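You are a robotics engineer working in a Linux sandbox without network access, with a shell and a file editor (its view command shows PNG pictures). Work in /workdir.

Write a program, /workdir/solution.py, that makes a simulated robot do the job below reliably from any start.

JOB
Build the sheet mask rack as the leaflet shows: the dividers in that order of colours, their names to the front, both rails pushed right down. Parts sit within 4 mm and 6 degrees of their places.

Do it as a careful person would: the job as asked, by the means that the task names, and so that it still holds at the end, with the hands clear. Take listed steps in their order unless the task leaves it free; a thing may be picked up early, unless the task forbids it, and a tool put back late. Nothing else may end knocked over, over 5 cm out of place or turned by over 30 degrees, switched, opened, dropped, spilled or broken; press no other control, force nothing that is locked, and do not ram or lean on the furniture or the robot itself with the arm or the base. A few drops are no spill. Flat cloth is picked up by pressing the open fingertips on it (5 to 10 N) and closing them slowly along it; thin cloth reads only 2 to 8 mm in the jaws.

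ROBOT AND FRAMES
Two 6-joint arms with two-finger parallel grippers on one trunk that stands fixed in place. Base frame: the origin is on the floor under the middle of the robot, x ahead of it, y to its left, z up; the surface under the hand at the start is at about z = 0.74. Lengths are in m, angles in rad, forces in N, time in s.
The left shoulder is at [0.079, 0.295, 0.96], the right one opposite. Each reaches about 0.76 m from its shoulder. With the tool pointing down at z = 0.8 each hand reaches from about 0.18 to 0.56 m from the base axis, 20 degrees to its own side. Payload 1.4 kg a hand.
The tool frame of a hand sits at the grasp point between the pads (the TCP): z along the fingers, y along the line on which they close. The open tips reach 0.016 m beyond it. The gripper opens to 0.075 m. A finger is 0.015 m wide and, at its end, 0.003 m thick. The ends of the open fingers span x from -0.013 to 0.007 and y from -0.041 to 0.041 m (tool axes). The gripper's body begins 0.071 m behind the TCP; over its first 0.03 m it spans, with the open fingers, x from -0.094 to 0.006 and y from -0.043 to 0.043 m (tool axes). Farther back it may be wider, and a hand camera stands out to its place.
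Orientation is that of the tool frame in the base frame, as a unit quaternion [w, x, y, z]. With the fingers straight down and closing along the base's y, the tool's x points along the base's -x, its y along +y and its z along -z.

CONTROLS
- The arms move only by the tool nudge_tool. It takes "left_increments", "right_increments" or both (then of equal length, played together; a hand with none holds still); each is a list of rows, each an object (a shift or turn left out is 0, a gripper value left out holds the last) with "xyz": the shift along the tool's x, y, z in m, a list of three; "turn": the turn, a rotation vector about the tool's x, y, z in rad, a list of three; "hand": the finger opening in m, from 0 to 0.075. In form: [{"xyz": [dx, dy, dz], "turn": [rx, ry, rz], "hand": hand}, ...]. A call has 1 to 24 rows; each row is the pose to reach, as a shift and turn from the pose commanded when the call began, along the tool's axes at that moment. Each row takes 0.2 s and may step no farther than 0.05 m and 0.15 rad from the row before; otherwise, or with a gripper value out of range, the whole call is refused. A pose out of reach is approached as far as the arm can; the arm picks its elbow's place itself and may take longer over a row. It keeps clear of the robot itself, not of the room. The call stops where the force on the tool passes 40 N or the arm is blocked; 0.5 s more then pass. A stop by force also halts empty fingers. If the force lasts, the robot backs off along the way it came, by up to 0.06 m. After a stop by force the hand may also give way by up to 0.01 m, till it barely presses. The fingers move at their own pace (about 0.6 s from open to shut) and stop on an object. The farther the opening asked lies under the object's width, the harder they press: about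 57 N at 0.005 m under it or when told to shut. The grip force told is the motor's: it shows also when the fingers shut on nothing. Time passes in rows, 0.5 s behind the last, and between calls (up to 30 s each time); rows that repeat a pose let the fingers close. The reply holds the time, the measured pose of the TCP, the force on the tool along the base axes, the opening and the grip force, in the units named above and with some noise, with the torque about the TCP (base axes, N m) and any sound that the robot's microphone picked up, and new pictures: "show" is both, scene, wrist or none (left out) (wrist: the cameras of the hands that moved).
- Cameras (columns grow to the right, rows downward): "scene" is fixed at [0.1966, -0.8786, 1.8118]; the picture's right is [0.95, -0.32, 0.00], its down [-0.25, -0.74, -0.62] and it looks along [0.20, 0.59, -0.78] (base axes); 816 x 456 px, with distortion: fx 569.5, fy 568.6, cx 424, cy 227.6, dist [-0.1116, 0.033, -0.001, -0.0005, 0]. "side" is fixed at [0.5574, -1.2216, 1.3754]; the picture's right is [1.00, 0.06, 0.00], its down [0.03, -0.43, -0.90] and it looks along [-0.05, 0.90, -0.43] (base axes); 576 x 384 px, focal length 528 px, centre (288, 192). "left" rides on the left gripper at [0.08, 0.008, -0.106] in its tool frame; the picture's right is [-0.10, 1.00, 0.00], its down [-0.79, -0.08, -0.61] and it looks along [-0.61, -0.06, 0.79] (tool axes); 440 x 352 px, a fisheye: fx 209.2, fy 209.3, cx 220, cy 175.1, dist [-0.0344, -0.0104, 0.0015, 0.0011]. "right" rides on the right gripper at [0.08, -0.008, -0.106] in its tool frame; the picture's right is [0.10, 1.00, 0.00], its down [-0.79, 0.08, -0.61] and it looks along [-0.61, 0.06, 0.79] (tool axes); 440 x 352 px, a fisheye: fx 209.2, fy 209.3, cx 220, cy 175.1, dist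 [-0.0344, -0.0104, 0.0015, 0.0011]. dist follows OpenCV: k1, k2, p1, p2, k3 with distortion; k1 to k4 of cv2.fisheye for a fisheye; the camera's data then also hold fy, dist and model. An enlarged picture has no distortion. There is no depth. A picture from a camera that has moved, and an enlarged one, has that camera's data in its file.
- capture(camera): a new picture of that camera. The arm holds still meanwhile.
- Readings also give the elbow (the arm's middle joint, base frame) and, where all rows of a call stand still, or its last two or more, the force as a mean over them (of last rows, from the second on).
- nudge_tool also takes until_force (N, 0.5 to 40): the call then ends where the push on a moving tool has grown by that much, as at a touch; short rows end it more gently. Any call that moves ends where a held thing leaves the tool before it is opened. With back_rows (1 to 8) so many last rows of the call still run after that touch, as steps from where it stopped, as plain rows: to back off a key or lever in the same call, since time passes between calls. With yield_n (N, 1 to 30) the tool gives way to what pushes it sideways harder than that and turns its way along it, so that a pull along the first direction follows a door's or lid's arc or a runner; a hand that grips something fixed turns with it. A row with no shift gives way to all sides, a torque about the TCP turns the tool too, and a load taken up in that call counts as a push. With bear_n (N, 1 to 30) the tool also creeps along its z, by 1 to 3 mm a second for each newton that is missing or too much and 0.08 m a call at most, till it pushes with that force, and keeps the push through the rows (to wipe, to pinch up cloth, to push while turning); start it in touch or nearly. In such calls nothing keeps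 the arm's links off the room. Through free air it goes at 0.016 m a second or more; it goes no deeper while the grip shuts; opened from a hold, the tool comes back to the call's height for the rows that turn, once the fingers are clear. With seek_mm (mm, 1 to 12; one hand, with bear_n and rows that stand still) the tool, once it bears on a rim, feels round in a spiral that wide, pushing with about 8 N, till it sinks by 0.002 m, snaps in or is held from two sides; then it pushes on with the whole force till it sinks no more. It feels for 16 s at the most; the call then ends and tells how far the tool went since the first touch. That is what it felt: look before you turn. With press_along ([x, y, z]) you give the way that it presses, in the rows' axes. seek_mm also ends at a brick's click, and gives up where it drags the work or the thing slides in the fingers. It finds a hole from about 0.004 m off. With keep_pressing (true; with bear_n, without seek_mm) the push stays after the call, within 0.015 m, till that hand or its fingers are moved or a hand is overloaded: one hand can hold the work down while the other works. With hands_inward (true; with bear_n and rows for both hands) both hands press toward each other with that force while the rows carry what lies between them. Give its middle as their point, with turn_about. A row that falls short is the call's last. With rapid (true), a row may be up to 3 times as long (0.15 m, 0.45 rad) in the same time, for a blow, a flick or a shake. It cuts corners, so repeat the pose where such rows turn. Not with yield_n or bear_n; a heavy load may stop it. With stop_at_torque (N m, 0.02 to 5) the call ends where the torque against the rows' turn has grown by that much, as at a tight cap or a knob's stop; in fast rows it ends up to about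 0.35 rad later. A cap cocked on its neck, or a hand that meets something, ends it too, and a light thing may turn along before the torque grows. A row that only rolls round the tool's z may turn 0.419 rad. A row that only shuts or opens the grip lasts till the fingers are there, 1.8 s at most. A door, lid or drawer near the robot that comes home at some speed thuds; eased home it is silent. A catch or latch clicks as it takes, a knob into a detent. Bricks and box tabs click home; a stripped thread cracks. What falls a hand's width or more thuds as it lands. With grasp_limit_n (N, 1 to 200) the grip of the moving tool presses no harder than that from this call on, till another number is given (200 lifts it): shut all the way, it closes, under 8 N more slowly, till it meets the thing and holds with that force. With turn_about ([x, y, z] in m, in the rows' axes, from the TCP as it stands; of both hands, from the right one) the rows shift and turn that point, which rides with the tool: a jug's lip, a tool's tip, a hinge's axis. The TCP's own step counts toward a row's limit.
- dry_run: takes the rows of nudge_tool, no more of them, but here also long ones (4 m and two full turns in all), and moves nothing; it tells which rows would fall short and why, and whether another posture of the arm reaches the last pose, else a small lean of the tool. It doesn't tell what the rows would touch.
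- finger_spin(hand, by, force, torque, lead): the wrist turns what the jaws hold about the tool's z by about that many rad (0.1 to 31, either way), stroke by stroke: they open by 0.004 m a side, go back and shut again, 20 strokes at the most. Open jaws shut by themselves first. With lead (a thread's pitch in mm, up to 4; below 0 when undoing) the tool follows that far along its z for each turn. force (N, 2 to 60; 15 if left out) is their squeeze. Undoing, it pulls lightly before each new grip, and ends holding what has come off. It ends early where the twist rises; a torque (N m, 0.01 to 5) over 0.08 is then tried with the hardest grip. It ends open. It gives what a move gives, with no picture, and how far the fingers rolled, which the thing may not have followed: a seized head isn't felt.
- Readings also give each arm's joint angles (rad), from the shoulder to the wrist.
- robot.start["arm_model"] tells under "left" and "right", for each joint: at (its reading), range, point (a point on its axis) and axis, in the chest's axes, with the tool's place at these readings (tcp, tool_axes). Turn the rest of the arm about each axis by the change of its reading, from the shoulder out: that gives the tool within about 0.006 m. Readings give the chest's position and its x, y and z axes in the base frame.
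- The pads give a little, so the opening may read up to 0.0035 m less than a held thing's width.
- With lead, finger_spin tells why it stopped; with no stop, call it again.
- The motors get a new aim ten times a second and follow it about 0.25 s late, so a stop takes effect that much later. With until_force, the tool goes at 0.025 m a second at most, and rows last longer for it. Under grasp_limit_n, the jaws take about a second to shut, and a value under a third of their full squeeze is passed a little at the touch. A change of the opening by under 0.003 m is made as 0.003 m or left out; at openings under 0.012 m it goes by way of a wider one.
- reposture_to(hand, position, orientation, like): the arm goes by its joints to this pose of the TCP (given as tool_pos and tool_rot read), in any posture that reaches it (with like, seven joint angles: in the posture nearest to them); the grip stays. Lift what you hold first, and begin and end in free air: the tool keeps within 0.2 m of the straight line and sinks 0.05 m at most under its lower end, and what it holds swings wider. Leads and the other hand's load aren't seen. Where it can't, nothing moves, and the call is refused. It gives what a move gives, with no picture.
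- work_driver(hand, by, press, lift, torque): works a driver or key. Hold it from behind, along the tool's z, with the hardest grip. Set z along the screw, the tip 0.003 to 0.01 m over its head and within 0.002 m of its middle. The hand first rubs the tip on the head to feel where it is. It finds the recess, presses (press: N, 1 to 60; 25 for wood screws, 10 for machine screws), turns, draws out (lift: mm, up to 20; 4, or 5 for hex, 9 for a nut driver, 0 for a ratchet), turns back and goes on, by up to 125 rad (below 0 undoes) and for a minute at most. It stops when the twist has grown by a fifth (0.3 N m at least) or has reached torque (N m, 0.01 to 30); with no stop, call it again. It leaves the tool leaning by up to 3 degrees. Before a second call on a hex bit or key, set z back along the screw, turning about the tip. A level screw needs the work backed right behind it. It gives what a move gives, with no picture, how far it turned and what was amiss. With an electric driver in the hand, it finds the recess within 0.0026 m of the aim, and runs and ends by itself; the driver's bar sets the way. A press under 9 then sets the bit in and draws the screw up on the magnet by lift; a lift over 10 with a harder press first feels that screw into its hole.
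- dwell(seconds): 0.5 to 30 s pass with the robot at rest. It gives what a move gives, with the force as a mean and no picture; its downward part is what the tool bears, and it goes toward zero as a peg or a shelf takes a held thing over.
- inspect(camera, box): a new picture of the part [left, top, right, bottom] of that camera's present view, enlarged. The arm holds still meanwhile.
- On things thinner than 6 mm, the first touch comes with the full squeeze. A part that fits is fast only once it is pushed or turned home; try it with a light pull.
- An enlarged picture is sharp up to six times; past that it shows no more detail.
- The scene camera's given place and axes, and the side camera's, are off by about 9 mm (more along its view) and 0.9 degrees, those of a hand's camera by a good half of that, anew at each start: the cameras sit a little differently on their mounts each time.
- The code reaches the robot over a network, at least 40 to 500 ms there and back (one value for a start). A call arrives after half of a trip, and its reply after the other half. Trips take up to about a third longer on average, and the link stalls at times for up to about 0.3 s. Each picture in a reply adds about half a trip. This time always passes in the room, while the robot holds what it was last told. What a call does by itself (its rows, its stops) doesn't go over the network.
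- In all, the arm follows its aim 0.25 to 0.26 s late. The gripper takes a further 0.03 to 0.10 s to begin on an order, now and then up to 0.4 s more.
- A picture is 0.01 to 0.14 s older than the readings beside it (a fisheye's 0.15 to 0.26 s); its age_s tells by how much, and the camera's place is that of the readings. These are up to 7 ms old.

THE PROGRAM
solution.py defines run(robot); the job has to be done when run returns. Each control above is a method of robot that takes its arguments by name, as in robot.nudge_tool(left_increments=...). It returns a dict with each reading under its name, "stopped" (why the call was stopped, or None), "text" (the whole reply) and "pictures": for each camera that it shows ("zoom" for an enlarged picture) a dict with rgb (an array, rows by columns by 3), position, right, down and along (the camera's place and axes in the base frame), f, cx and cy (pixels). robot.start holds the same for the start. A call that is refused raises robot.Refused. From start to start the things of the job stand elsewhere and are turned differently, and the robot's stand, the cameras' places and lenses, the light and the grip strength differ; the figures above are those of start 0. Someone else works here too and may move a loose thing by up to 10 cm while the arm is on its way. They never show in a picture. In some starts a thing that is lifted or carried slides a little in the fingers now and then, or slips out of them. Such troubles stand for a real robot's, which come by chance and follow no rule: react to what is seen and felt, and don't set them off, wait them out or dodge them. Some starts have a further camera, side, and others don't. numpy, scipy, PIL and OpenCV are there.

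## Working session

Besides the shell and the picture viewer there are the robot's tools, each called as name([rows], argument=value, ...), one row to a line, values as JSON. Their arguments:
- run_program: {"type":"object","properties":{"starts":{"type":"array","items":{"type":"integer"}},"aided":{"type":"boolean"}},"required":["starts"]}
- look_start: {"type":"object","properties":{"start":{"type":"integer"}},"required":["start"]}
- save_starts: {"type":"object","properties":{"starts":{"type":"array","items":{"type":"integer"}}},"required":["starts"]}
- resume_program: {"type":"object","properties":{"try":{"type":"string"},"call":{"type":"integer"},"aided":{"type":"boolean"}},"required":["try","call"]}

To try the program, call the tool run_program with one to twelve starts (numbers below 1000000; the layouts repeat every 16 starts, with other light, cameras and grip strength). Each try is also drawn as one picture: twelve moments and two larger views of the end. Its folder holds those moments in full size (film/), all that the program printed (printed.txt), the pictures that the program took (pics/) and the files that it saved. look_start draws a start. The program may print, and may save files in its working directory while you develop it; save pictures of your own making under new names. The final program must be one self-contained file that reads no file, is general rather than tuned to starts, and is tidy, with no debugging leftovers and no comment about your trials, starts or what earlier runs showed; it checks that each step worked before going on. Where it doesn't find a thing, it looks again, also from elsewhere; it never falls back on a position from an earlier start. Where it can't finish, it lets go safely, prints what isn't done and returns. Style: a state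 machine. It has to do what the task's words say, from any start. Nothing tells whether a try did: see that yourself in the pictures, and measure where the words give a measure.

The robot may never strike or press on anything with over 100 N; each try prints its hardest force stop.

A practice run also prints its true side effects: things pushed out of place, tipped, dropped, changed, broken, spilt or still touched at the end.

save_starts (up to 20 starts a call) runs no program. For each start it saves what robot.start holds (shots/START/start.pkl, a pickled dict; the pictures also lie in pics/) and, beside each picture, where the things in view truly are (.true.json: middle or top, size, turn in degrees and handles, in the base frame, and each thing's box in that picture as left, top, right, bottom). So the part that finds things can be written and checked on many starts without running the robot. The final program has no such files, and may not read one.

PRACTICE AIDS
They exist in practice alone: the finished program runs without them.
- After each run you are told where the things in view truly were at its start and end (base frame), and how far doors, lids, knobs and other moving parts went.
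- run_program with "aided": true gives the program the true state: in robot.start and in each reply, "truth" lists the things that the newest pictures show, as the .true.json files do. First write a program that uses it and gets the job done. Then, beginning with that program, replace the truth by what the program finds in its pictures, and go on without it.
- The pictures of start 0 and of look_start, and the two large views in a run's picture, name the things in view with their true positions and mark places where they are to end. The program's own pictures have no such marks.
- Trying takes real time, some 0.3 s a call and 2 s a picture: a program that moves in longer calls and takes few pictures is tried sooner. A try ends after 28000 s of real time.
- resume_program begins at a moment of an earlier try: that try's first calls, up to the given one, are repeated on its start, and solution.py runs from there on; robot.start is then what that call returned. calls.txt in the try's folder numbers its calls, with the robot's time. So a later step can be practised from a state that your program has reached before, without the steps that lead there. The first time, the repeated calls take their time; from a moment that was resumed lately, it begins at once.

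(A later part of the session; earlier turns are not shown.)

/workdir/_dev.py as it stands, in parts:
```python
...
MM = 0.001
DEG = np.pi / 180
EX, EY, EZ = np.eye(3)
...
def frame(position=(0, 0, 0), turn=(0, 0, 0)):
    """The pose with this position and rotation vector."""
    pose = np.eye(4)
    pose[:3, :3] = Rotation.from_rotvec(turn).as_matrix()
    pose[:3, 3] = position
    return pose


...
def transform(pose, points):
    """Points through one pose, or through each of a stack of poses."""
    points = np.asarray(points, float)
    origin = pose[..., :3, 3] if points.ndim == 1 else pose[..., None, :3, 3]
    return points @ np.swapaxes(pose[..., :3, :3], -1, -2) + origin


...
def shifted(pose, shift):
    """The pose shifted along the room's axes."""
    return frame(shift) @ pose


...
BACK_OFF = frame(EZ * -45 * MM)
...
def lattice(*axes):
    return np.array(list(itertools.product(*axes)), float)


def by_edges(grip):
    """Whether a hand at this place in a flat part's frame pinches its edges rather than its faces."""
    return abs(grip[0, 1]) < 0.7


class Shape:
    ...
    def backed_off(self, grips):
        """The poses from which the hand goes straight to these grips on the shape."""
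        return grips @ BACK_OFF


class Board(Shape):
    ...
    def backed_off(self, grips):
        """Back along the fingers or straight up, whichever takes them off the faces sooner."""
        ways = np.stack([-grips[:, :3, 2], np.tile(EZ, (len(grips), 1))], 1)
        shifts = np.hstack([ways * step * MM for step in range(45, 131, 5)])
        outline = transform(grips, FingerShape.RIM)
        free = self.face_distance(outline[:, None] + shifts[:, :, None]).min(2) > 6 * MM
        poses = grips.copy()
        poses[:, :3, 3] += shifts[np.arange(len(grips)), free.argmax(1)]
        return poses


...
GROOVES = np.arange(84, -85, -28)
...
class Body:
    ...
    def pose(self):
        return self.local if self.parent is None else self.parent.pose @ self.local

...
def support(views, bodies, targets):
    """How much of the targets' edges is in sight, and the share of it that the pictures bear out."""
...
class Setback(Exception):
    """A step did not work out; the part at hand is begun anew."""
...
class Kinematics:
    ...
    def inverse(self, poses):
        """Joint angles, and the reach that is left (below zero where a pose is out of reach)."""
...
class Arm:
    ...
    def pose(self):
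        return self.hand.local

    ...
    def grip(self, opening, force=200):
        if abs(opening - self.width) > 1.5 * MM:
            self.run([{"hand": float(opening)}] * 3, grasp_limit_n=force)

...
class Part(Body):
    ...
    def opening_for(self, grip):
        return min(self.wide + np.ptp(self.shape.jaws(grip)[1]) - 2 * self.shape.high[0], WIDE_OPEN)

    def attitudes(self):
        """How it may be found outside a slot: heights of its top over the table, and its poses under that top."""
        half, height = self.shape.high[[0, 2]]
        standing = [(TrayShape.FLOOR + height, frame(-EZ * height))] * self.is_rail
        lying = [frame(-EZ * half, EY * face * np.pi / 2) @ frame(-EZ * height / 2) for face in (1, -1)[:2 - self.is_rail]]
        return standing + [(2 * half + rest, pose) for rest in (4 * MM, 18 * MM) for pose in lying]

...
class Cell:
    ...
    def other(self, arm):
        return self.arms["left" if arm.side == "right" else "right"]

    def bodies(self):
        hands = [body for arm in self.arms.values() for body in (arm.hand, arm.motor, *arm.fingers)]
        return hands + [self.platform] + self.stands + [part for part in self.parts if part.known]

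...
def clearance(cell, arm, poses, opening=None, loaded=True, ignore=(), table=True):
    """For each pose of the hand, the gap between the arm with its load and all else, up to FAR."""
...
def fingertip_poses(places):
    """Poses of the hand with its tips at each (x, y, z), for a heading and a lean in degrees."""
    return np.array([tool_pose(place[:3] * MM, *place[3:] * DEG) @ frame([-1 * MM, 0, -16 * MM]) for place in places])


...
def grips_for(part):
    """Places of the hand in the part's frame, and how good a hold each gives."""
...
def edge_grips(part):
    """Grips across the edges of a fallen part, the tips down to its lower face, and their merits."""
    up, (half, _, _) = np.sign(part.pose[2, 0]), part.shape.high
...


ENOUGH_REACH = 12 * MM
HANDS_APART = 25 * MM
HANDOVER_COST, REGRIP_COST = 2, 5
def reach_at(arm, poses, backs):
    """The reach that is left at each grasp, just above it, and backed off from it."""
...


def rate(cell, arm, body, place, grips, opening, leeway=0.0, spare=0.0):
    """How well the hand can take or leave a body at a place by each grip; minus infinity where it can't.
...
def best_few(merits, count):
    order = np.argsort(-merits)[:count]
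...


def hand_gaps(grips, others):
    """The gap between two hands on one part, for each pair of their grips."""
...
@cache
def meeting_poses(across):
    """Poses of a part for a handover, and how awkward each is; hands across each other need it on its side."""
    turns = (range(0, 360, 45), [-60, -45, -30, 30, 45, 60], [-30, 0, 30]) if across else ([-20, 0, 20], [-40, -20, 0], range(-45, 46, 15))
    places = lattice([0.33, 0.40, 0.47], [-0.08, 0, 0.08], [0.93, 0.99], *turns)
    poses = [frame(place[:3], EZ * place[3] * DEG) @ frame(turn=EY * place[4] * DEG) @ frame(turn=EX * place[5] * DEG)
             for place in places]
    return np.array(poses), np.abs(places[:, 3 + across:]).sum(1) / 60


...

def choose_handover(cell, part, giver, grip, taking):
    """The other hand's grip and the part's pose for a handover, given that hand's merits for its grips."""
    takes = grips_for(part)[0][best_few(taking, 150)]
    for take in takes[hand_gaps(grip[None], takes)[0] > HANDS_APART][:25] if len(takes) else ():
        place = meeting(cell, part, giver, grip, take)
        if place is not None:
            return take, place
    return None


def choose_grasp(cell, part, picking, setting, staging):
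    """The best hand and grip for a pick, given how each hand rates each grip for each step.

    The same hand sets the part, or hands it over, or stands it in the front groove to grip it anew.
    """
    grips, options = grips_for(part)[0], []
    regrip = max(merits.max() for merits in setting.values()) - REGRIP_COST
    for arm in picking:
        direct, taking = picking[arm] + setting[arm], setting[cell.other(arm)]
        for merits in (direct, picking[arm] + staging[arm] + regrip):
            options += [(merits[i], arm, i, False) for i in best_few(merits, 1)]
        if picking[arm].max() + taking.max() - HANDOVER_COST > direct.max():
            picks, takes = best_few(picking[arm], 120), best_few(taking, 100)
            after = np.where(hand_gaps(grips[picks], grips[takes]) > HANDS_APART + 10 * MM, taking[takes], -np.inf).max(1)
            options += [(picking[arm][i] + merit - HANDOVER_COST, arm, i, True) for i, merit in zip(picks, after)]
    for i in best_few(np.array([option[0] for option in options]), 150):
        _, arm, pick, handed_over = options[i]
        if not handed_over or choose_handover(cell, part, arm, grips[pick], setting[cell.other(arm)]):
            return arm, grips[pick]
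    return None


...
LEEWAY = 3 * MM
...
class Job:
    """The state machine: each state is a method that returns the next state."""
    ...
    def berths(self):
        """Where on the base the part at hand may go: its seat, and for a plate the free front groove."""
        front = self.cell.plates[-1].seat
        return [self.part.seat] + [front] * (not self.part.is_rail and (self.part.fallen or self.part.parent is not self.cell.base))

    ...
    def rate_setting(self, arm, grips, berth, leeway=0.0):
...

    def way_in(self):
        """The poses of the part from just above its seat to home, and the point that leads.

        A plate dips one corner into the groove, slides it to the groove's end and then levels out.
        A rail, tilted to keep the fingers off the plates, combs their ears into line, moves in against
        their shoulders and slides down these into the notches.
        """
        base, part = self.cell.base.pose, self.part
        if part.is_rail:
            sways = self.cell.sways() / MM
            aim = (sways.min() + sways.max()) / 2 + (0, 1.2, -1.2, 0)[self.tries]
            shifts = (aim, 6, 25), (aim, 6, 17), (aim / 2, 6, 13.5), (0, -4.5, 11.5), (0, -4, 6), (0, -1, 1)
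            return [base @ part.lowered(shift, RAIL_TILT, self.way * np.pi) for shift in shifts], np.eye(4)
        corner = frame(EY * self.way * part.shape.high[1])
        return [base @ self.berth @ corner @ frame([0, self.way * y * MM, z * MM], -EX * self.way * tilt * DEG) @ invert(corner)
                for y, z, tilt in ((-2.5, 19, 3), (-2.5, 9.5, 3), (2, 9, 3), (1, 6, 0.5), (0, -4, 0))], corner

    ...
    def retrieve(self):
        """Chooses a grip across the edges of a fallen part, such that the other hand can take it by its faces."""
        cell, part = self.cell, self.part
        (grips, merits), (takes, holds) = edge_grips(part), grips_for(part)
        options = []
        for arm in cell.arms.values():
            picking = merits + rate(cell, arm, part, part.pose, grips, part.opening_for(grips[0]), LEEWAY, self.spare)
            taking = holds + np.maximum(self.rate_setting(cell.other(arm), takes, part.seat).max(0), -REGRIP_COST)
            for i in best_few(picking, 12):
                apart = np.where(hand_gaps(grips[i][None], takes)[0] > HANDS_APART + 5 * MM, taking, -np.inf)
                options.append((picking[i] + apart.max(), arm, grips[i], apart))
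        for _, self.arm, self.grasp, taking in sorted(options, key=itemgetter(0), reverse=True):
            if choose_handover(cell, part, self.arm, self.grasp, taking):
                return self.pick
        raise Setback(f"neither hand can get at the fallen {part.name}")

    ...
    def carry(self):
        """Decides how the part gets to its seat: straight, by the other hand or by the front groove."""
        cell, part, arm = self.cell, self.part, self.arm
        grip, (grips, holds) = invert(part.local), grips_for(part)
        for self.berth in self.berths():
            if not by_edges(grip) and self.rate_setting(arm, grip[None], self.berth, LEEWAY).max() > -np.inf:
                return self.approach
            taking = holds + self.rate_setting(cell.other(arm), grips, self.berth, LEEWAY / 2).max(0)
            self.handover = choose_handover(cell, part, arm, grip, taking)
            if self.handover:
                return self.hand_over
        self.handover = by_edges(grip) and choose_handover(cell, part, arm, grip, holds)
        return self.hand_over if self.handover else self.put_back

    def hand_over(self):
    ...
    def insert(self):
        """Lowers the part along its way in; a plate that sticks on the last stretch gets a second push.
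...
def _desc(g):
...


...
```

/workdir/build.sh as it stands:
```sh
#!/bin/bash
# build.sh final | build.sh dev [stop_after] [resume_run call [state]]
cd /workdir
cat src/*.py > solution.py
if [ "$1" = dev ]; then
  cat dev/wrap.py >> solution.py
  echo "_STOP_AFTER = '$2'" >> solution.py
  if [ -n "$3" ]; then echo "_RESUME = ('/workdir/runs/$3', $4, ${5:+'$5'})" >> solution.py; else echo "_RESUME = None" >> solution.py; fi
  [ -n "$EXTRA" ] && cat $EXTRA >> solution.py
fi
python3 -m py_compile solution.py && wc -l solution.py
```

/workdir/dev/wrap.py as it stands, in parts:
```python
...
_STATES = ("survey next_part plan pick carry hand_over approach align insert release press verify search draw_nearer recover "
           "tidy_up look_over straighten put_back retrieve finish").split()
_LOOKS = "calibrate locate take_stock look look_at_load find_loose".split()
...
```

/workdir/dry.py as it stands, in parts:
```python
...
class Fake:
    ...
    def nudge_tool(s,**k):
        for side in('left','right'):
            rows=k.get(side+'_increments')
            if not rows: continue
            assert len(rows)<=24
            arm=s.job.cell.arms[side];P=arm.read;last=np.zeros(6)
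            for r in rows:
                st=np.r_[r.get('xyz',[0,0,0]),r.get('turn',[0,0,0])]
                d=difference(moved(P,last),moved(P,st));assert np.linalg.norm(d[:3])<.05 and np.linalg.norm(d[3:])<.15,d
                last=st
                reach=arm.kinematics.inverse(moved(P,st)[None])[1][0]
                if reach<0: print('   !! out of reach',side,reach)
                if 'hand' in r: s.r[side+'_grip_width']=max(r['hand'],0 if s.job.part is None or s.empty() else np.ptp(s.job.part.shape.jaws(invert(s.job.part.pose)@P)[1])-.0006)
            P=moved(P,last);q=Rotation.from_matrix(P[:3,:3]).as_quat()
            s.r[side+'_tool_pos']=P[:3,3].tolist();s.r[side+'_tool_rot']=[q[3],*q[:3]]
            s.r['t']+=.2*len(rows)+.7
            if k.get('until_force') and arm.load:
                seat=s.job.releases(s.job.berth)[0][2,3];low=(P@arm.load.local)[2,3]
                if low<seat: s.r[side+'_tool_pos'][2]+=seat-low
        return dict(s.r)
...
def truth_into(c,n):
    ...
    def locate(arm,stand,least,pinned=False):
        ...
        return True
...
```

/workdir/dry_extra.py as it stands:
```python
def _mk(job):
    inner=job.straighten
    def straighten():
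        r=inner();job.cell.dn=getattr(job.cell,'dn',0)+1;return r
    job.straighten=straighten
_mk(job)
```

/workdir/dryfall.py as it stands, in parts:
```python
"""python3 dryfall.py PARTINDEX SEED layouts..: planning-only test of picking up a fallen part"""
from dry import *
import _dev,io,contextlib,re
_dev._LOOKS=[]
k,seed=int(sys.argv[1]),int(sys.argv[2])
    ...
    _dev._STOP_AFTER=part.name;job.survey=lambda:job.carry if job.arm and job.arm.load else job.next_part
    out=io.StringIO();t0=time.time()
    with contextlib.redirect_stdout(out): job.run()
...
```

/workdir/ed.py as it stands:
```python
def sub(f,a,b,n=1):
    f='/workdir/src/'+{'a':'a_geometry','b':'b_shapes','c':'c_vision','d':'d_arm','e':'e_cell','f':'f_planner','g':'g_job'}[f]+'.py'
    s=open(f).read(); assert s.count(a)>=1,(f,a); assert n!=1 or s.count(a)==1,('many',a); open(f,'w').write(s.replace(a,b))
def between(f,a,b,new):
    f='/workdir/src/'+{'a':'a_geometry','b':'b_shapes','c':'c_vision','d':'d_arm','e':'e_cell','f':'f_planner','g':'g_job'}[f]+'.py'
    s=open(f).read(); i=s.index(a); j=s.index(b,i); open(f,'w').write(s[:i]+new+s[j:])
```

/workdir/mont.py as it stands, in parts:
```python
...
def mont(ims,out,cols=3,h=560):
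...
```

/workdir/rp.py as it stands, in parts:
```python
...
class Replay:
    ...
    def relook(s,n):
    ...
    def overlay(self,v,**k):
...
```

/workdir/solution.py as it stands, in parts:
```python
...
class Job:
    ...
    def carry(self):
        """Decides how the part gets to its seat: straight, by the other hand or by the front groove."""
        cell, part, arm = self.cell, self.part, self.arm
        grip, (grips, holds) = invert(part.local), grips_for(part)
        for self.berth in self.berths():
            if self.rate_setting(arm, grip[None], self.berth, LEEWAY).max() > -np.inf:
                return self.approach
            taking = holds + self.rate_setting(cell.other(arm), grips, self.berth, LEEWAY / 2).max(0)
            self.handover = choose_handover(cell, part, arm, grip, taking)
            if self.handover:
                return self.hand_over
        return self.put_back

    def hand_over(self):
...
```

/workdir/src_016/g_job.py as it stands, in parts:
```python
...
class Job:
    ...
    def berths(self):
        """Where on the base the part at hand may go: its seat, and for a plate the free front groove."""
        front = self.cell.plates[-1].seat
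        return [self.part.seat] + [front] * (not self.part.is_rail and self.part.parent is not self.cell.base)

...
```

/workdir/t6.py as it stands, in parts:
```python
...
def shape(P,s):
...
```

```bash
cd /workdir && python3 - <<'EOF'
from ed import *
sub('f','''@cache
def meeting_poses''','''def passing_on(grips, takes, taking):
    """For each grip, the other hand's best merit among those of its grips that keep clear of it."""
    best = best_few(taking, 100)
    if not len(best):
        return np.full(len(grips), -np.inf)
    return np.where(hand_gaps(grips, takes[best]) > HANDS_APART + 10 * MM, taking[best], -np.inf).max(1)


@cache
def meeting_poses''')
sub('f','''            picks, takes = best_few(picking[arm], 120), best_few(taking, 100)
            after = np.where(hand_gaps(grips[picks], grips[takes]) > HANDS_APART + 10 * MM, taking[takes], -np.inf).max(1)
            options += [(picking[arm][i] + merit - HANDOVER_COST, arm, i, True) for i, merit in zip(picks, after)]
''','''            picks = best_few(picking[arm], 120)
            options += [(picking[arm][i] + merit - HANDOVER_COST, arm, i, True)
                        for i, merit in zip(picks, passing_on(grips[picks], grips, taking))]
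''')
sub('g','''    def way_in(self):''','''    def rate_rescue(self, giver):
        """How well each grip of the other hand leads on for a fallen part: to its seat, back again or to a tray."""
        grips, holds = grips_for(self.part)
        own, back = (holds + self.rate_setting(arm, grips, self.part.seat, LEEWAY / 2).max(0)
                     for arm in (self.cell.other(giver), giver))
        onward, firm = np.full(len(grips), -REGRIP_COST, float), best_few(holds, 120)
        onward[firm] = np.maximum(onward[firm], passing_on(grips[firm], grips, back) - HANDOVER_COST)
        return np.maximum(own, holds + onward)

    def way_in(self):''')
between('g','''        (grips, merits), (takes, holds) = edge_grips''','''        raise Setback(f"neither hand can get at the fallen''','''        (grips, merits), options = edge_grips(part), []
        for arm in cell.arms.values():
            picking = merits + rate(cell, arm, part, part.pose, grips, part.opening_for(grips[0]), LEEWAY, self.spare)
            taking = self.rate_rescue(arm)
            picking += passing_on(grips, grips_for(part)[0], taking)
            options += [(picking[i], arm, grips[i], taking) for i in best_few(picking, 8)]
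        for _, self.arm, self.grasp, taking in sorted(options, key=itemgetter(0), reverse=True):
            if choose_handover(cell, part, self.arm, self.grasp, taking):
                return self.pick
''')
sub('g','''        for self.berth in self.berths():
            if not by_edges(grip) and self.rate_setting(''','''        if by_edges(grip):
            self.handover = choose_handover(cell, part, arm, grip, self.rate_rescue(arm))
            return self.hand_over if self.handover else self.finish
        for self.berth in self.berths():
            if self.rate_setting(''')
sub('g','''        self.handover = by_edges(grip) and choose_handover(cell, part, arm, grip, holds)
        return self.hand_over if self.handover else self.put_back
''','''        return self.put_back
''')
sub('g','''[front] * (not self.part.is_rail and (self.part.fallen or self.part.parent is not self.cell.base))''','''[front] * (not self.part.is_rail and self.part.parent is not self.cell.base)''')
s=open('dry.py').read()
s=s.replace("if k.get('until_force') and arm.load:","if k.get('until_force') and arm.load and s.job.watcher:")
open('dry.py','w').write(s)
s=open('dryfall.py').read()
s=s.replace("    out=io.StringIO()","""    if os.environ.get('DBG'):
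        job.part=part;g,m=edge_grips(part)
        for a in c.arms.values():
            print(a.side,'reach',(reach_at(a,part.pose@g,part.pose@g@BACK_OFF)/MM).round().astype(int));print('gap',(clearance(c,a,part.pose@g,45*MM,False,[part])/MM).round().astype(int))
    out=io.StringIO()""").replace("import _dev,io","import _dev,os,io")
open('dryfall.py','w').write(s)
EOF
export OMP_NUM_THREADS=1; DBG=1 python3 dryfall.py 7 0 0 2 | cut -c1-200;  DBG=1 python3 dryfall.py 8 0 1 | cut -c1-200
```

```text
right reach [ -76 -111 -155   95  184  160  -98 -126 -164   73  160  183 -116 -139 -172   47  136  209 -131 -150 -180   12  111  193 -144 -159 -186  -64   85  169 -155
 -167 -191  -64   60  145]
gap [  2   4   2   2   4   2   2   4   2   2   4   2   2   4   2   2   4   2   2   4   2   2   4   2   2   4   2   2   4   2   2   4   2 -32   4   2]
left reach [ -61   81  159 -100 -120 -154   13  104  180  -85 -108 -145   47  127  201  -67  -94 -136   72  150  207  -47  -79 -126   96  172  186  -24  -62 -114  115
  192  167    2  -42 -100]
gap [2 4 2 2 4 2 2 4 2 2 4 2 2 4 2 2 4 2 2 4 2 2 4 2 2 4 2 2 4 2 2 4 2 2 4 2]
0 False 4s [254.   7.] -95 RETRIEVE   | retrieve: neither hand can get at the fallen left rail | RECOVER   | RETRIEVE   | retrieve: neither hand can get at the fallen left rail | RECOVER   | RETRIEVE 
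right reach [ -88 -111 -149   25  113  190 -104 -123 -157  -28   89  168 -117 -134 -164  -62   65  145 -129 -143 -171  -61   40  122 -140 -152 -177  -73   15   98 -149
 -159 -182  -99  -10   73]
gap [  2   4  -1  -2  -4 -19   2 -12  -1   2  -3 -12   2  -3   2 -32   4  -2  -4  -1  -1 -32   4 -12   0  -5   2 -32   4   1   2   4 -22 -32 -23   2]
left reach [  61  145  203  -87 -114 -154   85  168  180  -67  -99 -144  105  191  159  -42  -82 -133  124  213  138  -14  -62 -120  140  188  120   18  -38 -105  156
  165  105   55  -11  -87]
gap [ 2  4  2  1  4  2  2  4  2 -1  4  2  2  4  2 -3  4  2  2  4  2 -3  4  2  2  4  2 -2  4  2  2  4  2  1  4  2]
2 False 4s [254.  90.] -88 RETRIEVE   | retrieve: neither hand can get at the fallen left rail | RECOVER   | RETRIEVE   | retrieve: neither hand can get at the fallen left rail | RECOVER   | RETRIEVE 
right reach [ -66   81  169 -182 -193 -213   -1  108  195 -173 -186 -208   38  134  204 -162 -178 -203   66  160  176 -148 -168 -197   89  185  150 -130 -157 -190  109
  210  126 -109 -143 -182]
gap [-10  -5  -8 -11  -9  -5  -6  -9  -9 -11 -10  -9  -8  -9 -10 -11 -10 -10  -9 -10 -11 -11 -11 -10 -10 -10 -11  -9 -11 -10 -11 -11 -11 -11 -11 -11]
left reach [-311 -231 -158  -94 -161 -243 -287 -208 -137  -85 -140 -221 -264 -187 -117  -77 -120 -199 -241 -165  -97  -68 -100 -177 -219 -144  -78  -59  -81 -156 -196
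 -124  -60  -49  -63 -135]
gap [-15 -14 -18 -29 -20 -16 -17 -16 -19 -31 -21 -18 -19 -18 -21 -31 -23 -19 -21 -20 -22 -31 -23 -21 -23 -21 -23 -31 -24 -22 -25 -22 -23 -31 -24 -23]
1 False 4s [ 396. -283.] -18 RETRIEVE   | retrieve: neither hand can get at the fallen right rail | RECOVER   | RETRIEVE   | retrieve: neither hand can get at the fallen right rail | RECOVER   | RETRI
```

```bash
cd /workdir && cat > /tmp/t.py <<'EOF'
import sys; sys.path.insert(0,'/workdir')
from dry import *
import _dev
f=Fake(0);job=f.job=Job(f);c=job.cell;truth_into(c,0)
for a in c.arms.values():
    for st in (c.base,c.trays[a.side]): c.locate(a,st,0)
print(np.degrees(c.arms['left'].kinematics.limits).round())
part=c.rails['left'];part.parent=c.trays['left'];part.local=frame([0,0,.016])@part.attitudes()[1][1]
g,m=edge_grips(part);takes,holds=grips_for(part)
Rs=Rotation.random(3000,random_state=0).as_rotvec()
pos=lattice([.33,.42,.5],[-.1,0,.1],[.93,1.02])
P=np.array([frame(turn=r) for r in Rs]);P=np.concatenate([shifted(P,p) for p in pos])
L,R=c.arms['left'],c.arms['right']
rt=[R.kinematics.inverse(P@t)[1] for t in takes[:8]]
for i in range(30,36):
    rg=L.kinematics.inverse(P@g[i])[1]
    print(_dev._desc(g[i]),g[i][:3,1].round(),[ (int((np.minimum(rg,r)>.03).sum())) for r in rt])
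    if i%3==1:
        b=np.argsort(-np.minimum(rg,np.max(rt,0)))[:4]
        for k in b: print('    ',P[k,:3,3],'long',P[k,:3,1].round(2),'top',P[k,:3,2].round(2),'giver dir',(P[k]@g[i])[:3,2].round(2))
print([_dev._desc(t) for t in takes[:8]])
EOF
python3 /tmp/t.py
```

```text
[[-148.  173.]
 [ -88.  118.]
 [   2.  175.]
 [ -88.   88.]
 [   2.  178.]
 [-118.  118.]]
y-64 z12 h-1 l-0 [-0. -0. -1.] [1593, 1603, 1643, 1585, 54, 81, 105, 182]
y-69 z12 h-1 l-0 [-0. -0. -1.] [1229, 1253, 1344, 1467, 142, 139, 127, 150]
     [ 0.33 -0.1   0.93] long [0.97 0.09 0.22] top [-0.12 -0.62  0.78] giver dir [ 0.2  -0.78 -0.59]
     [0.5  0.   1.02] long [-0.3  -0.42  0.86] top [-0.79 -0.4  -0.47] giver dir [ 0.54 -0.81 -0.21]
     [0.5  0.   1.02] long [ 0.04 -0.41  0.91] top [-0.83 -0.52 -0.2 ] giver dir [ 0.56 -0.75 -0.36]
     [0.42 0.   0.93] long [ 0.71 -0.27  0.65] top [-0.64 -0.62  0.45] giver dir [ 0.28 -0.74 -0.61]
y-75 z12 h-1 l-0 [-0. -0. -1.] [956, 1009, 1127, 1412, 449, 381, 301, 233]
y-76 z12 h+1 l-0 [ 0. -0.  1.] [180, 105, 165, 399, 60, 36, 36, 58]
y-71 z12 h+1 l-0 [ 0. -0.  1.] [239, 152, 174, 352, 19, 21, 34, 66]
     [0.42 0.1  1.02] long [-0.45 -0.73  0.52] top [-0.87  0.23 -0.44] giver dir [ 0.2  -0.65 -0.73]
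     [ 0.33 -0.1   0.93] long [0.68 0.69 0.25] top [ 0.17 -0.49  0.86] giver dir [ 0.71 -0.54 -0.45]
     [ 0.33 -0.1   0.93] long [0.82 0.55 0.17] top [ 0.16 -0.5   0.85] giver dir [ 0.55 -0.67 -0.49]
     [0.42 0.1  1.02] long [-0.34 -0.73  0.6 ] top [-0.88  0.02 -0.48] giver dir [ 0.34 -0.68 -0.65]
y-65 z12 h+1 l-0 [ 0. -0.  1.] [269, 191, 197, 320, 37, 44, 50, 83]
['y+81 z26 h-1 l-40', 'y+76 z29 h-1 l-20', 'y+71 z30 h-1 l-0', 'y+65 z30 h-1 l+20', 'y+59 z26 h+1 l-40', 'y+64 z29 h+1 l-20', 'y+69 z30 h+1 l-0', 'y+75 z30 h+1 l+20']
```

```bash
cd /workdir && python3 - <<'EOF'
from ed import *
between('f','''@cache
def meeting_poses''','''        gaps = []
        for arm, own''','''@cache
def meeting_poses(any_way):
    """Poses of a part for a handover, about upright or turned any way, and how awkward each is."""
    turns = (lattice(range(0, 360, 15), range(-90, 91, 15), range(-60, 61, 20)) if any_way else
             lattice([-20, 0, 20], [-40, -20, 0], range(-45, 46, 15)))
    turned = np.array([frame(turn=turn) for turn in Rotation.from_euler("ZYX", turns, degrees=True).as_rotvec()])
    places = lattice([0.33, 0.40, 0.47], [-0.08, 0, 0.08], [0.93, 0.99])
    return np.vstack([shifted(turned, place) for place in places]), np.tile(np.abs(turns[:, any_way:]).sum(1) / 60, len(places))


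def meeting(cell, part, giver, grip, take):
    """A pose of the part in which both hands can hold it with these grips, if there is one."""
    taker, (poses, awkward) = cell.other(giver), meeting_poses(int(by_edges(grip)))

    def best(reach, count):
        return best_few(np.where(reach > 18 * MM, np.minimum(reach, 60 * MM) / (15 * MM) - awkward, -np.inf), count)

    likely = best(np.minimum(giver.kinematics.inverse(poses @ grip)[1], taker.kinematics.inverse(poses @ take)[1]) + 10 * MM, 400)
    if not len(likely):
        return None
    poses, awkward = poses[likely], awkward[likely]
    grip_back, take_back = part.shape.backed_off(np.array([grip, take]))
    reach = np.minimum(reach_at(giver, poses @ grip, poses @ grip_back), reach_at(taker, poses @ take, poses @ take_back))
    for pose in poses[best(reach, 12)]:
''')
between('f','''    places = lattice([0], GROOVES[1:] + 14 if''','''

ENOUGH_REACH''','''    spots, leans, tilts = (GROOVES[1:] + 14, [-20, 0, 20], [-12, 0, 12]) if part.is_rail else ([-77, 77], [-10, 0, 10], [0])
    places = lattice([0], spots, [0.5], [-90, 90], leans, tilts)
    tilted = np.array([frame(EZ * abs(tilt) * 0.4 * MM, EY * tilt * DEG) for tilt in places[:, 5]])
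    return lying @ tilted @ fingertip_poses(places[:, :5]), -np.abs(places[:, 4:]) @ [0.015, 0.15]
''')
EOF
export OMP_NUM_THREADS=1; (python3 dryfall.py 8 0 0 1 2 3 7 13 > /tmp/a.txt 2>&1 &); timeout 500 python3 dryfall.py 7 0 0 1 2 3 7 13 2>&1 | cut -c1-260| tail -20; sleep 20; cat /tmp/a.txt | cut -c1-260| tail -20
```

```text
0 True 11s [254.   7.] -95 RETRIEVE   | PICK right y-43 z8 h+1 l-0 | HAND_OVER right y-43 z12 h+1 l-0 | APPROACH left y+75 z30 h+1 l+20
1 True 25s [446.  42.] -155 RETRIEVE   | PICK left y+69 z12 h+1 l-0 | HAND_OVER left y+69 z12 h+1 l-0 | HAND_OVER right y-76 z29 h+1 l-20 | APPROACH left y+75 z30 h+1 l+20
2 True 12s [254.  90.] -88 RETRIEVE   | PICK left y+71 z8 h-1 l-0 | HAND_OVER left y+71 z12 h-1 l-0 | APPROACH right y-47 z30 h-1 l+20
3 True 9s [254. 223.] 97 RETRIEVE   | PICK left y+71 z12 h-1 l-0 | HAND_OVER left y+71 z12 h-1 l-0 | APPROACH right y-47 z30 h-1 l+20
7 True 14s [284.  11.] -69 RETRIEVE   | PICK right y+69 z12 h+1 l-0 | HAND_OVER right y+69 z12 h+1 l-0 |    !! out of reach left -0.00356793340120231 |    !! out of reach left -0.00356793340120231 |    !! out of reach left -0.00356793340120231 | PUT_BACK left 
13 True 16s [260.  86.] -89 RETRIEVE   | PICK right y+69 z8 h+1 l-0 | HAND_OVER right y+69 z11 h+1 l-0 | APPROACH left y-71 z30 h+1 l+0
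0 True 9s [ 259. -261.] -76 RETRIEVE   | PICK right y+43 z12 h-1 l-0 | HAND_OVER right y+43 z12 h-1 l+0 | PUT_BACK left y-53 z26 h+1 l-40 | PLAN left  | PICK right y+19 z30 h+1 l+20 | APPROACH right y+19 z30 h+1 l+20
1 False 8s [ 396. -283.] -18 RETRIEVE   | PICK right y+71 z15 h-1 l-0 | HAND_OVER right y+71 z12 h-1 l-0 | PUT_BACK left y-53 z26 h+1 l-40 | put_back: there is no place to put the down | RECOVER left y-53 z26 h+1 l-40 | PUT_BACK left y-53 z26 h+1 l-40 | put_ba
2 True 15s [ 303. -294.] 90 RETRIEVE   | PICK right y-15 z12 h+1 l-0 | HAND_OVER right y-15 z12 h+1 l+0 | HAND_OVER left y+53 z26 h-1 l-40 | APPROACH right y-47 z30 h-1 l+20
3 True 19s [ 299. -239.] -55 RETRIEVE   | PICK right y-69 z12 h-1 l-0 | HAND_OVER right y-69 z12 h-1 l+0 | HAND_OVER left y+76 z29 h-1 l-20 | APPROACH right y-75 z30 h-1 l+20
7 True 14s [ 269. -379.] 60 RETRIEVE   | PICK right y-43 z12 h+1 l-0 | HAND_OVER right y-43 z12 h+1 l+0 | HAND_OVER left y+53 z26 h-1 l-40 | APPROACH right y-47 z30 h-1 l+20
13 True 19s [ 280. -347.] -117 RETRIEVE   | PICK right y+13 z12 h+1 l-0 | HAND_OVER right y+13 z12 h+1 l+0 | HAND_OVER left y+81 z26 h-1 l-40 | APPROACH right y-47 z30 h-1 l+20
```

```bash
cd /workdir && python3 - <<'EOF'
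from ed import *
sub('f','''def meeting(cell, part, giver, grip, take):''','''def meeting(cell, part, giver, grip, take, any_way):''')
sub('f','''meeting_poses(int(by_edges(grip)))''','''meeting_poses(any_way)''')
sub('f','''np.abs(turns[:, any_way:])''','''np.abs(turns[:, int(any_way):])''')
between('f','''def choose_handover''','''def choose_grasp''','''def choose_handover(cell, part, giver, grip, taking, any_way=False):
    """The other hand's grip and the part's pose for a handover, given that hand's merits for its grips."""
    takes = grips_for(part)[0][best_few(taking, 150)]
    for take in takes[hand_gaps(grip[None], takes)[0] > HANDS_APART][:25] if len(takes) else ():
        place = meeting(cell, part, giver, grip, take, any_way)
        if place is not None:
            return take, place
    return None


''')
sub('g','''self.grasp, taking):
                return self.pick''','''self.grasp, taking, any_way=True):
                return self.pick''')
sub('g','''self.rate_rescue(arm))
            return''','''self.rate_rescue(arm), any_way=True)
            return''')
sub('g','''            self.handover = choose_handover(cell, part, arm, grip, taking)
''','''            self.handover = choose_handover(cell, part, arm, grip, taking) or choose_handover(cell, part, arm, grip, taking, True)
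''')
EOF
export OMP_NUM_THREADS=1; (python3 dryfall.py 8 0 0 1 5 6 9 12 > /tmp/a.txt 2>&1;python3 dryfall.py 0 0 0 1 >> /tmp/a.txt 2>&1 &) & timeout 500 python3 dryfall.py 3 0 0 1 2  2>&1 | cut -c1-230| tail -20; timeout 200 python3 dryfall.py 1 0 3 5  2>&1 | cut -c1-230| tail -20; sleep 45; cat /tmp/a.txt | cut -c1-230| tail -20
```

```text
0 True 12s [262. -54.] 91 RETRIEVE   | PICK left y-78 z35 h+1 l-0 | HAND_OVER left y-78 z35 h+1 l-0 | APPROACH right y+30 z76 h-1 l-0
1 True 25s [331. -17.] 18 RETRIEVE   | PICK left y+78 z35 h-1 l-0 | HAND_OVER left y+78 z35 h-1 l+0 | APPROACH right y-30 z66 h+1 l-15
2 True 18s [260.  -8.] -89 RETRIEVE   | PICK left y+78 z35 h-1 l+0 | HAND_OVER left y+78 z35 h-1 l-0 | APPROACH right y-30 z66 h+1 l-15
3 False 6s [280.  44.] 151 RETRIEVE   | retrieve: neither hand can get at the fallen olive divider | RECOVER   | RETRIEVE   | retrieve: neither hand can get at the fallen olive divider | RECOVER   | RETRIEVE   | retrieve: neither 
5 True 34s [330.  28.] 122 RETRIEVE   | PICK left y-75 z35 h+1 l-0 | HAND_OVER left y-75 z35 h+1 l+0 | APPROACH right y-0 z56 h-1 l-15 | PLAN right  | PICK right y-30 z56 h+1 l-45 | APPROACH right y-30 z56 h+1 l-45
0 True 10s [ 259. -261.] -76 RETRIEVE   | PICK right y+43 z12 h-1 l-0 | HAND_OVER right y+43 z12 h-1 l+0 | HAND_OVER left y-53 z26 h+1 l-40 | APPROACH right y+47 z30 h+1 l+20
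1 True 11s [ 396. -283.] -18 RETRIEVE   | PICK right y+71 z15 h-1 l-0 | HAND_OVER right y+71 z12 h-1 l-0 | HAND_OVER left y-53 z26 h+1 l-40 | APPROACH right y+47 z30 h+1 l+20
5 True 13s [ 315. -417.] 92 RETRIEVE   | PICK right y+69 z12 h+1 l-0 | HAND_OVER right y+69 z12 h+1 l+0 | HAND_OVER left y-76 z29 h+1 l-20 | APPROACH right y+75 z30 h+1 l+20
6 True 16s [ 330. -240.] -45 RETRIEVE   | PICK right y-69 z12 h-1 l-0 | HAND_OVER right y-69 z12 h-1 l+0 | HAND_OVER left y+76 z29 h-1 l-20 | APPROACH right y-75 z30 h-1 l+20
9 True 10s [ 273. -371.] -63 RETRIEVE   | PICK right y+43 z12 h-1 l-0 | HAND_OVER right y+43 z11 h-1 l-0 | HAND_OVER left y-53 z26 h+1 l-40 | APPROACH right y+47 z30 h+1 l+20
12 True 11s [ 296. -307.] -85 RETRIEVE   | PICK right y+71 z12 h-1 l-0 | HAND_OVER right y+71 z12 h-1 l-0 | HAND_OVER left y-53 z26 h+1 l-40 | APPROACH right y+47 z30 h+1 l+20
0 True 15s [ 268. -274.] -90 RETRIEVE   | PICK right y-78 z35 h+1 l-0 | HAND_OVER right y-78 z35 h+1 l+0 | HAND_OVER left y+30 z46 h-1 l-45 | APPROACH right y-15 z96 h+1 l-30
1 False 11s [ 373. -448.] -58 RETRIEVE   | retrieve: neither hand can get at the fallen back plate | RECOVER   | RETRIEVE   | retrieve: neither hand can get at the fallen back plate | RECOVER   | RETRIEVE   | retrieve: neither han
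```

```bash
cd /workdir
sed -i 's/"tidy_up look_over straighten put_back retrieve finish"/"tidy_up look_over straighten put_back retrieve finish"/' dev/wrap.py; ./build.sh dev "" 025_start71 467; grep -n "^ *46[6-8]" runs/025_start71/calls.txt | cut -c1-100
```

```text
2396 solution.py
466:466 925.7 s nudge_tool
467:467 928.5 s nudge_tool
468:468 930.0 s nudge_tool
```

resume_program(try="025_start71", call=467, aided=true)

```text
start 71: the program ran to its end; ended at 1121 s after 89 calls; force stops 0; side effects: file rail1 is still touched; picture: runs/026_start71/film.png
truly, at the start (base frame, m): grooved base middle [0.493, -0.158, 0.751], turned -91.0 degrees; back plate middle [0.589, -0.417, 0.811], turned -75.0 degrees; olive divider middle [0.522, 0.094, 0.801], turned -99.0 degrees; cucumber divider middle [0.54, -0.429, 0.801], turned -75.0 degrees; blueberry divider middle [0.478, 0.101, 0.801], turned -99.0 degrees; pomegranate divider middle [0.455, -0.451, 0.795], turned -75.0 degrees; honey divider middle [0.569, 0.087, 0.795], turned -99.0 degrees; aloe divider middle [0.498, -0.44, 0.795], turned -75.0 degrees; notched rail middle [0.374, 0.116, 0.755], turned -9.0 degrees; notched rail middle [0.395, -0.467, 0.755], turned 15.0 degrees; left file tray middle [0.465, 0.103, 0.75], turned -99.0 degrees; right file tray middle [0.484, -0.444, 0.75], turned -75.0 degrees
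truly, at the end (base frame, m): grooved base middle [0.467, -0.158, 0.751], turned -90.0 degrees; back plate middle [0.554, -0.158, 0.814], turned -90.0 degrees; olive divider middle [0.526, -0.158, 0.804], turned -90.0 degrees; cucumber divider middle [0.498, -0.158, 0.804], turned -90.0 degrees; blueberry divider middle [0.47, -0.158, 0.804], turned -90.0 degrees; pomegranate divider middle [0.441, -0.157, 0.798], turned -90.0 degrees; honey divider middle [0.413, -0.157, 0.798], turned -90.0 degrees; aloe divider middle [0.385, -0.157, 0.798], turned -90.0 degrees; notched rail middle [0.47, -0.091, 0.81], turned -90.0 degrees; notched rail middle [0.355, -0.407, 0.758], turned 175.0 degrees; right file tray middle [0.483, -0.445, 0.75], turned -75.0 degrees; left file tray middle [0.435, 0.104, 0.75], turned -99.0 degrees
pick: the right rail is not where it was
pick: the right rail is not where it was
pick: the right rail is not where it was
dev: gave up
```

```bash
cd /workdir; cut -c1-170 runs/026_start71/trace.txt | head -70
```

```text
467 t928 cpu1 RECOVER right rail right y+20 z30 h+1 l+20
470 t938 cpu2 SURVEY right rail right y+20 z30 h+1 l+20
      473 look ok base 1.6/0.1 Rhand 1.1/0.4 [r 662 0.95] sway 4.6 4.4 4.4 4.7 4.3 4.2 4.2
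      475 look ok Rtray 1.6/0.0 Rhand 2.4/0.4 [r 392 0.97]
      476 take_stock - Rhand 0.5/0.3 [r 352 0.97]
      482 find_loose ok at [ 373.16 -380.55  757.27] up [-1.    0.09 -0.  ] [r 164 0.94]
      487 look ok base 1.0/0.1 Lhand 1.7/0.5 [l 782 0.94] off [-157.99  101.24  -40.73   60.94   72.86  -54.27] sway 3.9 4.3 4.4 4.8 4.6 4.4 4.4
      489 look ok Ltray 2.3/0.2 Lhand 2.3/0.2 [l 332 0.96]
      490 take_stock - Lhand 0.4/0.1 [l 338 0.98]
491 t983 cpu15 NEXT_PART right rail right 
491 t983 cpu15 RETRIEVE right rail right 
491 t983 cpu17 PICK right rail right y+69 z12 h+1 l-0
      494 look ok Rtray 0.6/0.1 Rhand 0.6/0.2 [r 110 0.91]
      496 look ok Rtray 0.7/0.2 Rhand 0.2/0.2 [r 93 0.91]
      498 look ok Rtray 2.2/0.0 Rhand 1.2/0.4 [r 107 0.90]
pick: the right rail is not where it was
498 t998 cpu19 RECOVER right rail right 
500 t1004 cpu19 SURVEY right rail right 
      503 look ok base 1.1/0.1 Rhand 0.9/0.3 [r 668 0.95] sway 4.2 4.4 4.4 4.7 4.3 4.3 4.3
      505 look ok Rtray 1.2/0.2 Rhand 1.7/0.3 [r 389 0.97]
      506 take_stock - Rhand 0.7/0.4 [r 348 0.97]
      512 find_loose ok at [ 371.97 -390.13  756.15] up [-1.    0.07  0.04] [r 158 0.92]
      516 look ok base 0.8/0.1 Lhand 1.6/0.5 [l 770 0.94] off [-167.31  102.02  -41.85   42.81   79.23  -38.16] sway 3.6 4.3 4.4 4.8 4.5 4.4 4.3
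      518 look ok Ltray 1.0/0.1 Lhand 1.4/0.2 [l 349 0.96]
      519 take_stock - Lhand 0.4/0.1 [l 338 0.98]
520 t1046 cpu32 NEXT_PART right rail right 
520 t1046 cpu32 RETRIEVE right rail right 
520 t1046 cpu34 PICK right rail right y+69 z12 h+1 l-0
      523 look ok Rtray 1.2/0.1 Rhand 1.3/0.4 [r 89 0.88]
      525 look ok Rtray 0.7/0.1 Rhand 0.5/0.3 [r 55 0.88]
      527 look ok Rtray 2.4/0.5 Rhand 0.9/0.4 [r 41 0.88]
pick: the right rail is not where it was
527 t1061 cpu36 RECOVER right rail right 
529 t1067 cpu36 SURVEY right rail right 
      532 look ok base 1.2/0.1 Rhand 0.9/0.2 [r 670 0.95] sway 4.1 4.4 4.3 4.7 4.3 4.3 4.3
      534 look ok Rtray 1.8/0.3 Rhand 2.0/0.5 [r 392 0.97]
      535 take_stock - Rhand 0.7/0.2 [r 354 0.97]
      541 find_loose ok at [ 362.08 -403.97  755.25] up [-1.    0.07  0.05] [r 131 0.92]
      545 look ok base 0.9/0.2 Lhand 1.3/0.4 [l 771 0.94] off [-180.42  112.33  -42.75   34.92   81.22  -30.69] sway 4.0 4.2 4.4 4.8 4.5 4.4 4.3
      547 look ok Ltray 0.5/0.0 Lhand 1.0/0.2 [l 329 0.96]
      548 take_stock - Lhand 0.3/0.1 [l 337 0.98]
549 t1107 cpu48 NEXT_PART right rail right 
549 t1107 cpu48 RETRIEVE right rail right 
549 t1107 cpu49 PICK right rail right y+75 z12 h+1 l-0
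      552 look ok Rtray 1.8/0.2 Rhand 3.1/0.5 [r 171 0.90]
      554 look ok Rtray 0.9/0.4 Rhand 0.7/0.6 [r 72 0.86]
      556 look ok Rtray 2.4/0.5 Rhand 0.7/0.9 [r 60 0.90]
pick: the right rail is not where it was
dev: gave up
```

```bash
cd /workdir && cat > /tmp/t.py <<'EOF'
import sys; sys.path.insert(0,'/workdir')
from rp import *
R=Replay('026_start71');c=R.cell
for n in list(range(492,501))+list(range(521,529)):
    nm,kw,r=R.log['calls'][n]
    T=[t for t in r.get('truth') or [] if 'rail' in t['name'] and t['centre'][1]<-.3]
    print(n,nm,r.get('right_tool_pos'),r.get('right_force'),[(t['centre'],t.get('yaw'),t.get('tilt'),t.get('foot_top_z')) for t in T])
ims=[]
for n in(482,494,496,498,525,527):
    name,res,views=R.relook(n);p=c.rails['right'];p.known=True;ims.append(R.overlay(views[-1]));print(n,transform(p.pose,[0,0,.0115]).round(4),p.pose[2,:3].round(2),support(views[-1:],c.bodies(),[p]))
mont(ims,'/workdir/v/a.png',3,600)
EOF
python3 /tmp/t.py 2>&1 | cut -c1-220
```

```text
492 nudge_tool [0.3046, -0.3579, 0.9793] [0.9, 1.0, 0.5] [([0.378, -0.376, 0.758], 105.0, 90, [0.744, 0.773])]
493 nudge_tool [0.4004, -0.3028, 0.8067] [-0.8, 0.1, 0.7] [([0.378, -0.376, 0.758], 105.0, 90, [0.744, 0.773])]
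494 inspect None None [([0.378, -0.376, 0.758], 105.0, 90, [0.744, 0.773])]
495 nudge_tool [0.4021, -0.2976, 0.7698] [0.3, -0.2, 0.0] [([0.378, -0.376, 0.758], 105.0, 90, [0.744, 0.773])]
496 inspect None None [([0.378, -0.376, 0.758], 105.0, 90, [0.744, 0.773])]
497 nudge_tool [0.3682, -0.3062, 0.77] [1.1, 0.0, -0.3] [([0.374, -0.381, 0.758], 105.0, 88, [0.744, 0.772])]
498 inspect None None [([0.374, -0.381, 0.758], 105.0, 88, [0.744, 0.772])]
499 nudge_tool [0.3709, -0.3082, 0.815] [-0.9, 0.4, -1.5] [([0.374, -0.381, 0.758], 105.0, 88, [0.744, 0.772])]
500 nudge_tool [0.3048, -0.3578, 0.9791] [0.8, -0.4, 0.2] [([0.374, -0.381, 0.758], 105.0, 88, [0.744, 0.772])]
521 nudge_tool [0.3034, -0.3574, 0.9782] [0.1, -0.3, -0.2] [([0.374, -0.381, 0.758], 105.0, 88, [0.744, 0.772])]
522 nudge_tool [0.3652, -0.3038, 0.8088] [0.0, -0.1, 0.3] [([0.374, -0.381, 0.758], 105.0, 88, [0.744, 0.772])]
523 inspect None None [([0.374, -0.381, 0.758], 105.0, 88, [0.744, 0.772])]
524 nudge_tool [0.3638, -0.2974, 0.7719] [0.2, -0.2, 0.6] [([0.374, -0.381, 0.758], 105.0, 88, [0.744, 0.772])]
525 inspect None None [([0.374, -0.381, 0.758], 105.0, 88, [0.744, 0.772])]
526 nudge_tool [0.342, -0.3205, 0.7695] [1.4, 0.6, -0.2] [([0.363, -0.393, 0.757], 110.0, 88, [0.744, 0.771])]
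527 inspect None None [([0.363, -0.393, 0.757], 110.0, 88, [0.744, 0.771])]
528 nudge_tool [0.3435, -0.3234, 0.8131] [0.1, 1.2, -1.5] [([0.363, -0.393, 0.757], 110.0, 88, [0.744, 0.771])]
482 [ 0.38 -0.38  0.76] [-1.    0.09 -0.  ] (np.float64(163.81717309466256), np.float64(0.939810800721067))
494 [ 0.39 -0.38  0.76] [-1.    0.08 -0.01] (np.float64(60.61754716765844), np.float64(0.9432764011403653))
496 [ 0.39 -0.38  0.76] [-1.    0.07 -0.01] (np.float64(48.164038167765575), np.float64(0.9300746307267848))
498 [ 0.38 -0.38  0.76] [-1.    0.09 -0.02] (np.float64(74.94508269218274), np.float64(0.33533725050624325))
525 [ 0.38 -0.38  0.76] [-1.    0.07  0.02] (np.float64(46.01121494857096), np.float64(0.9070447988611137))
527 [ 0.38 -0.39  0.76] [-1.    0.07  0.03] (np.float64(55.00795829921693), np.float64(0.4652181509289772))
```

```bash
cd /workdir && python3 - <<'EOF'
from ed import *
sub('b','''    return abs(grip[0, 1]) < 0.7''','''    return np.abs(grip[..., 0, 1]) < 0.7''')
sub('b','''        poses = grips.copy()
        poses[:, :3, 3] += shifts[np.arange(len(grips)), free.argmax(1)]''','''        poses = grips.copy()
        poses[:, :3, 3] += shifts[np.arange(len(grips)), free.argmax(1) * ~by_edges(grips)]''')
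EOF
./build.sh dev "" 026_start71 491
```

```text
2396 solution.py
```

resume_program(try="026_start71", call=491, aided=true)

```text
start 71: the program ran to its end; ended at 1281 s after 119 calls; force stops 0; side effects: none; picture: runs/027_start71/film.png
truly, at the start (base frame, m): grooved base middle [0.493, -0.158, 0.751], turned -91.0 degrees; back plate middle [0.589, -0.417, 0.811], turned -75.0 degrees; olive divider middle [0.522, 0.094, 0.801], turned -99.0 degrees; cucumber divider middle [0.54, -0.429, 0.801], turned -75.0 degrees; blueberry divider middle [0.478, 0.101, 0.801], turned -99.0 degrees; pomegranate divider middle [0.455, -0.451, 0.795], turned -75.0 degrees; honey divider middle [0.569, 0.087, 0.795], turned -99.0 degrees; aloe divider middle [0.498, -0.44, 0.795], turned -75.0 degrees; notched rail middle [0.374, 0.116, 0.755], turned -9.0 degrees; notched rail middle [0.395, -0.467, 0.755], turned 15.0 degrees; left file tray middle [0.465, 0.103, 0.75], turned -99.0 degrees; right file tray middle [0.484, -0.444, 0.75], turned -75.0 degrees
truly, at the end (base frame, m): grooved base middle [0.467, -0.158, 0.751], turned -90.0 degrees; back plate middle [0.551, -0.157, 0.814], turned -90.0 degrees; olive divider middle [0.523, -0.157, 0.804], turned -90.0 degrees; cucumber divider middle [0.495, -0.157, 0.804], turned -90.0 degrees; blueberry divider middle [0.467, -0.157, 0.804], turned -90.0 degrees; pomegranate divider middle [0.439, -0.157, 0.798], turned -90.0 degrees; honey divider middle [0.411, -0.157, 0.798], turned -90.0 degrees; aloe divider middle [0.383, -0.157, 0.798], turned -90.0 degrees; notched rail middle [0.467, -0.09, 0.809], turned -90.0 degrees; notched rail middle [0.467, -0.223, 0.809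], turned -90.0 degrees; right file tray middle [0.484, -0.444, 0.75], turned -75.0 degrees; left file tray middle [0.435, 0.104, 0.75], turned -99.0 degrees
pick: the right rail is not where it was
The rack is built.
```

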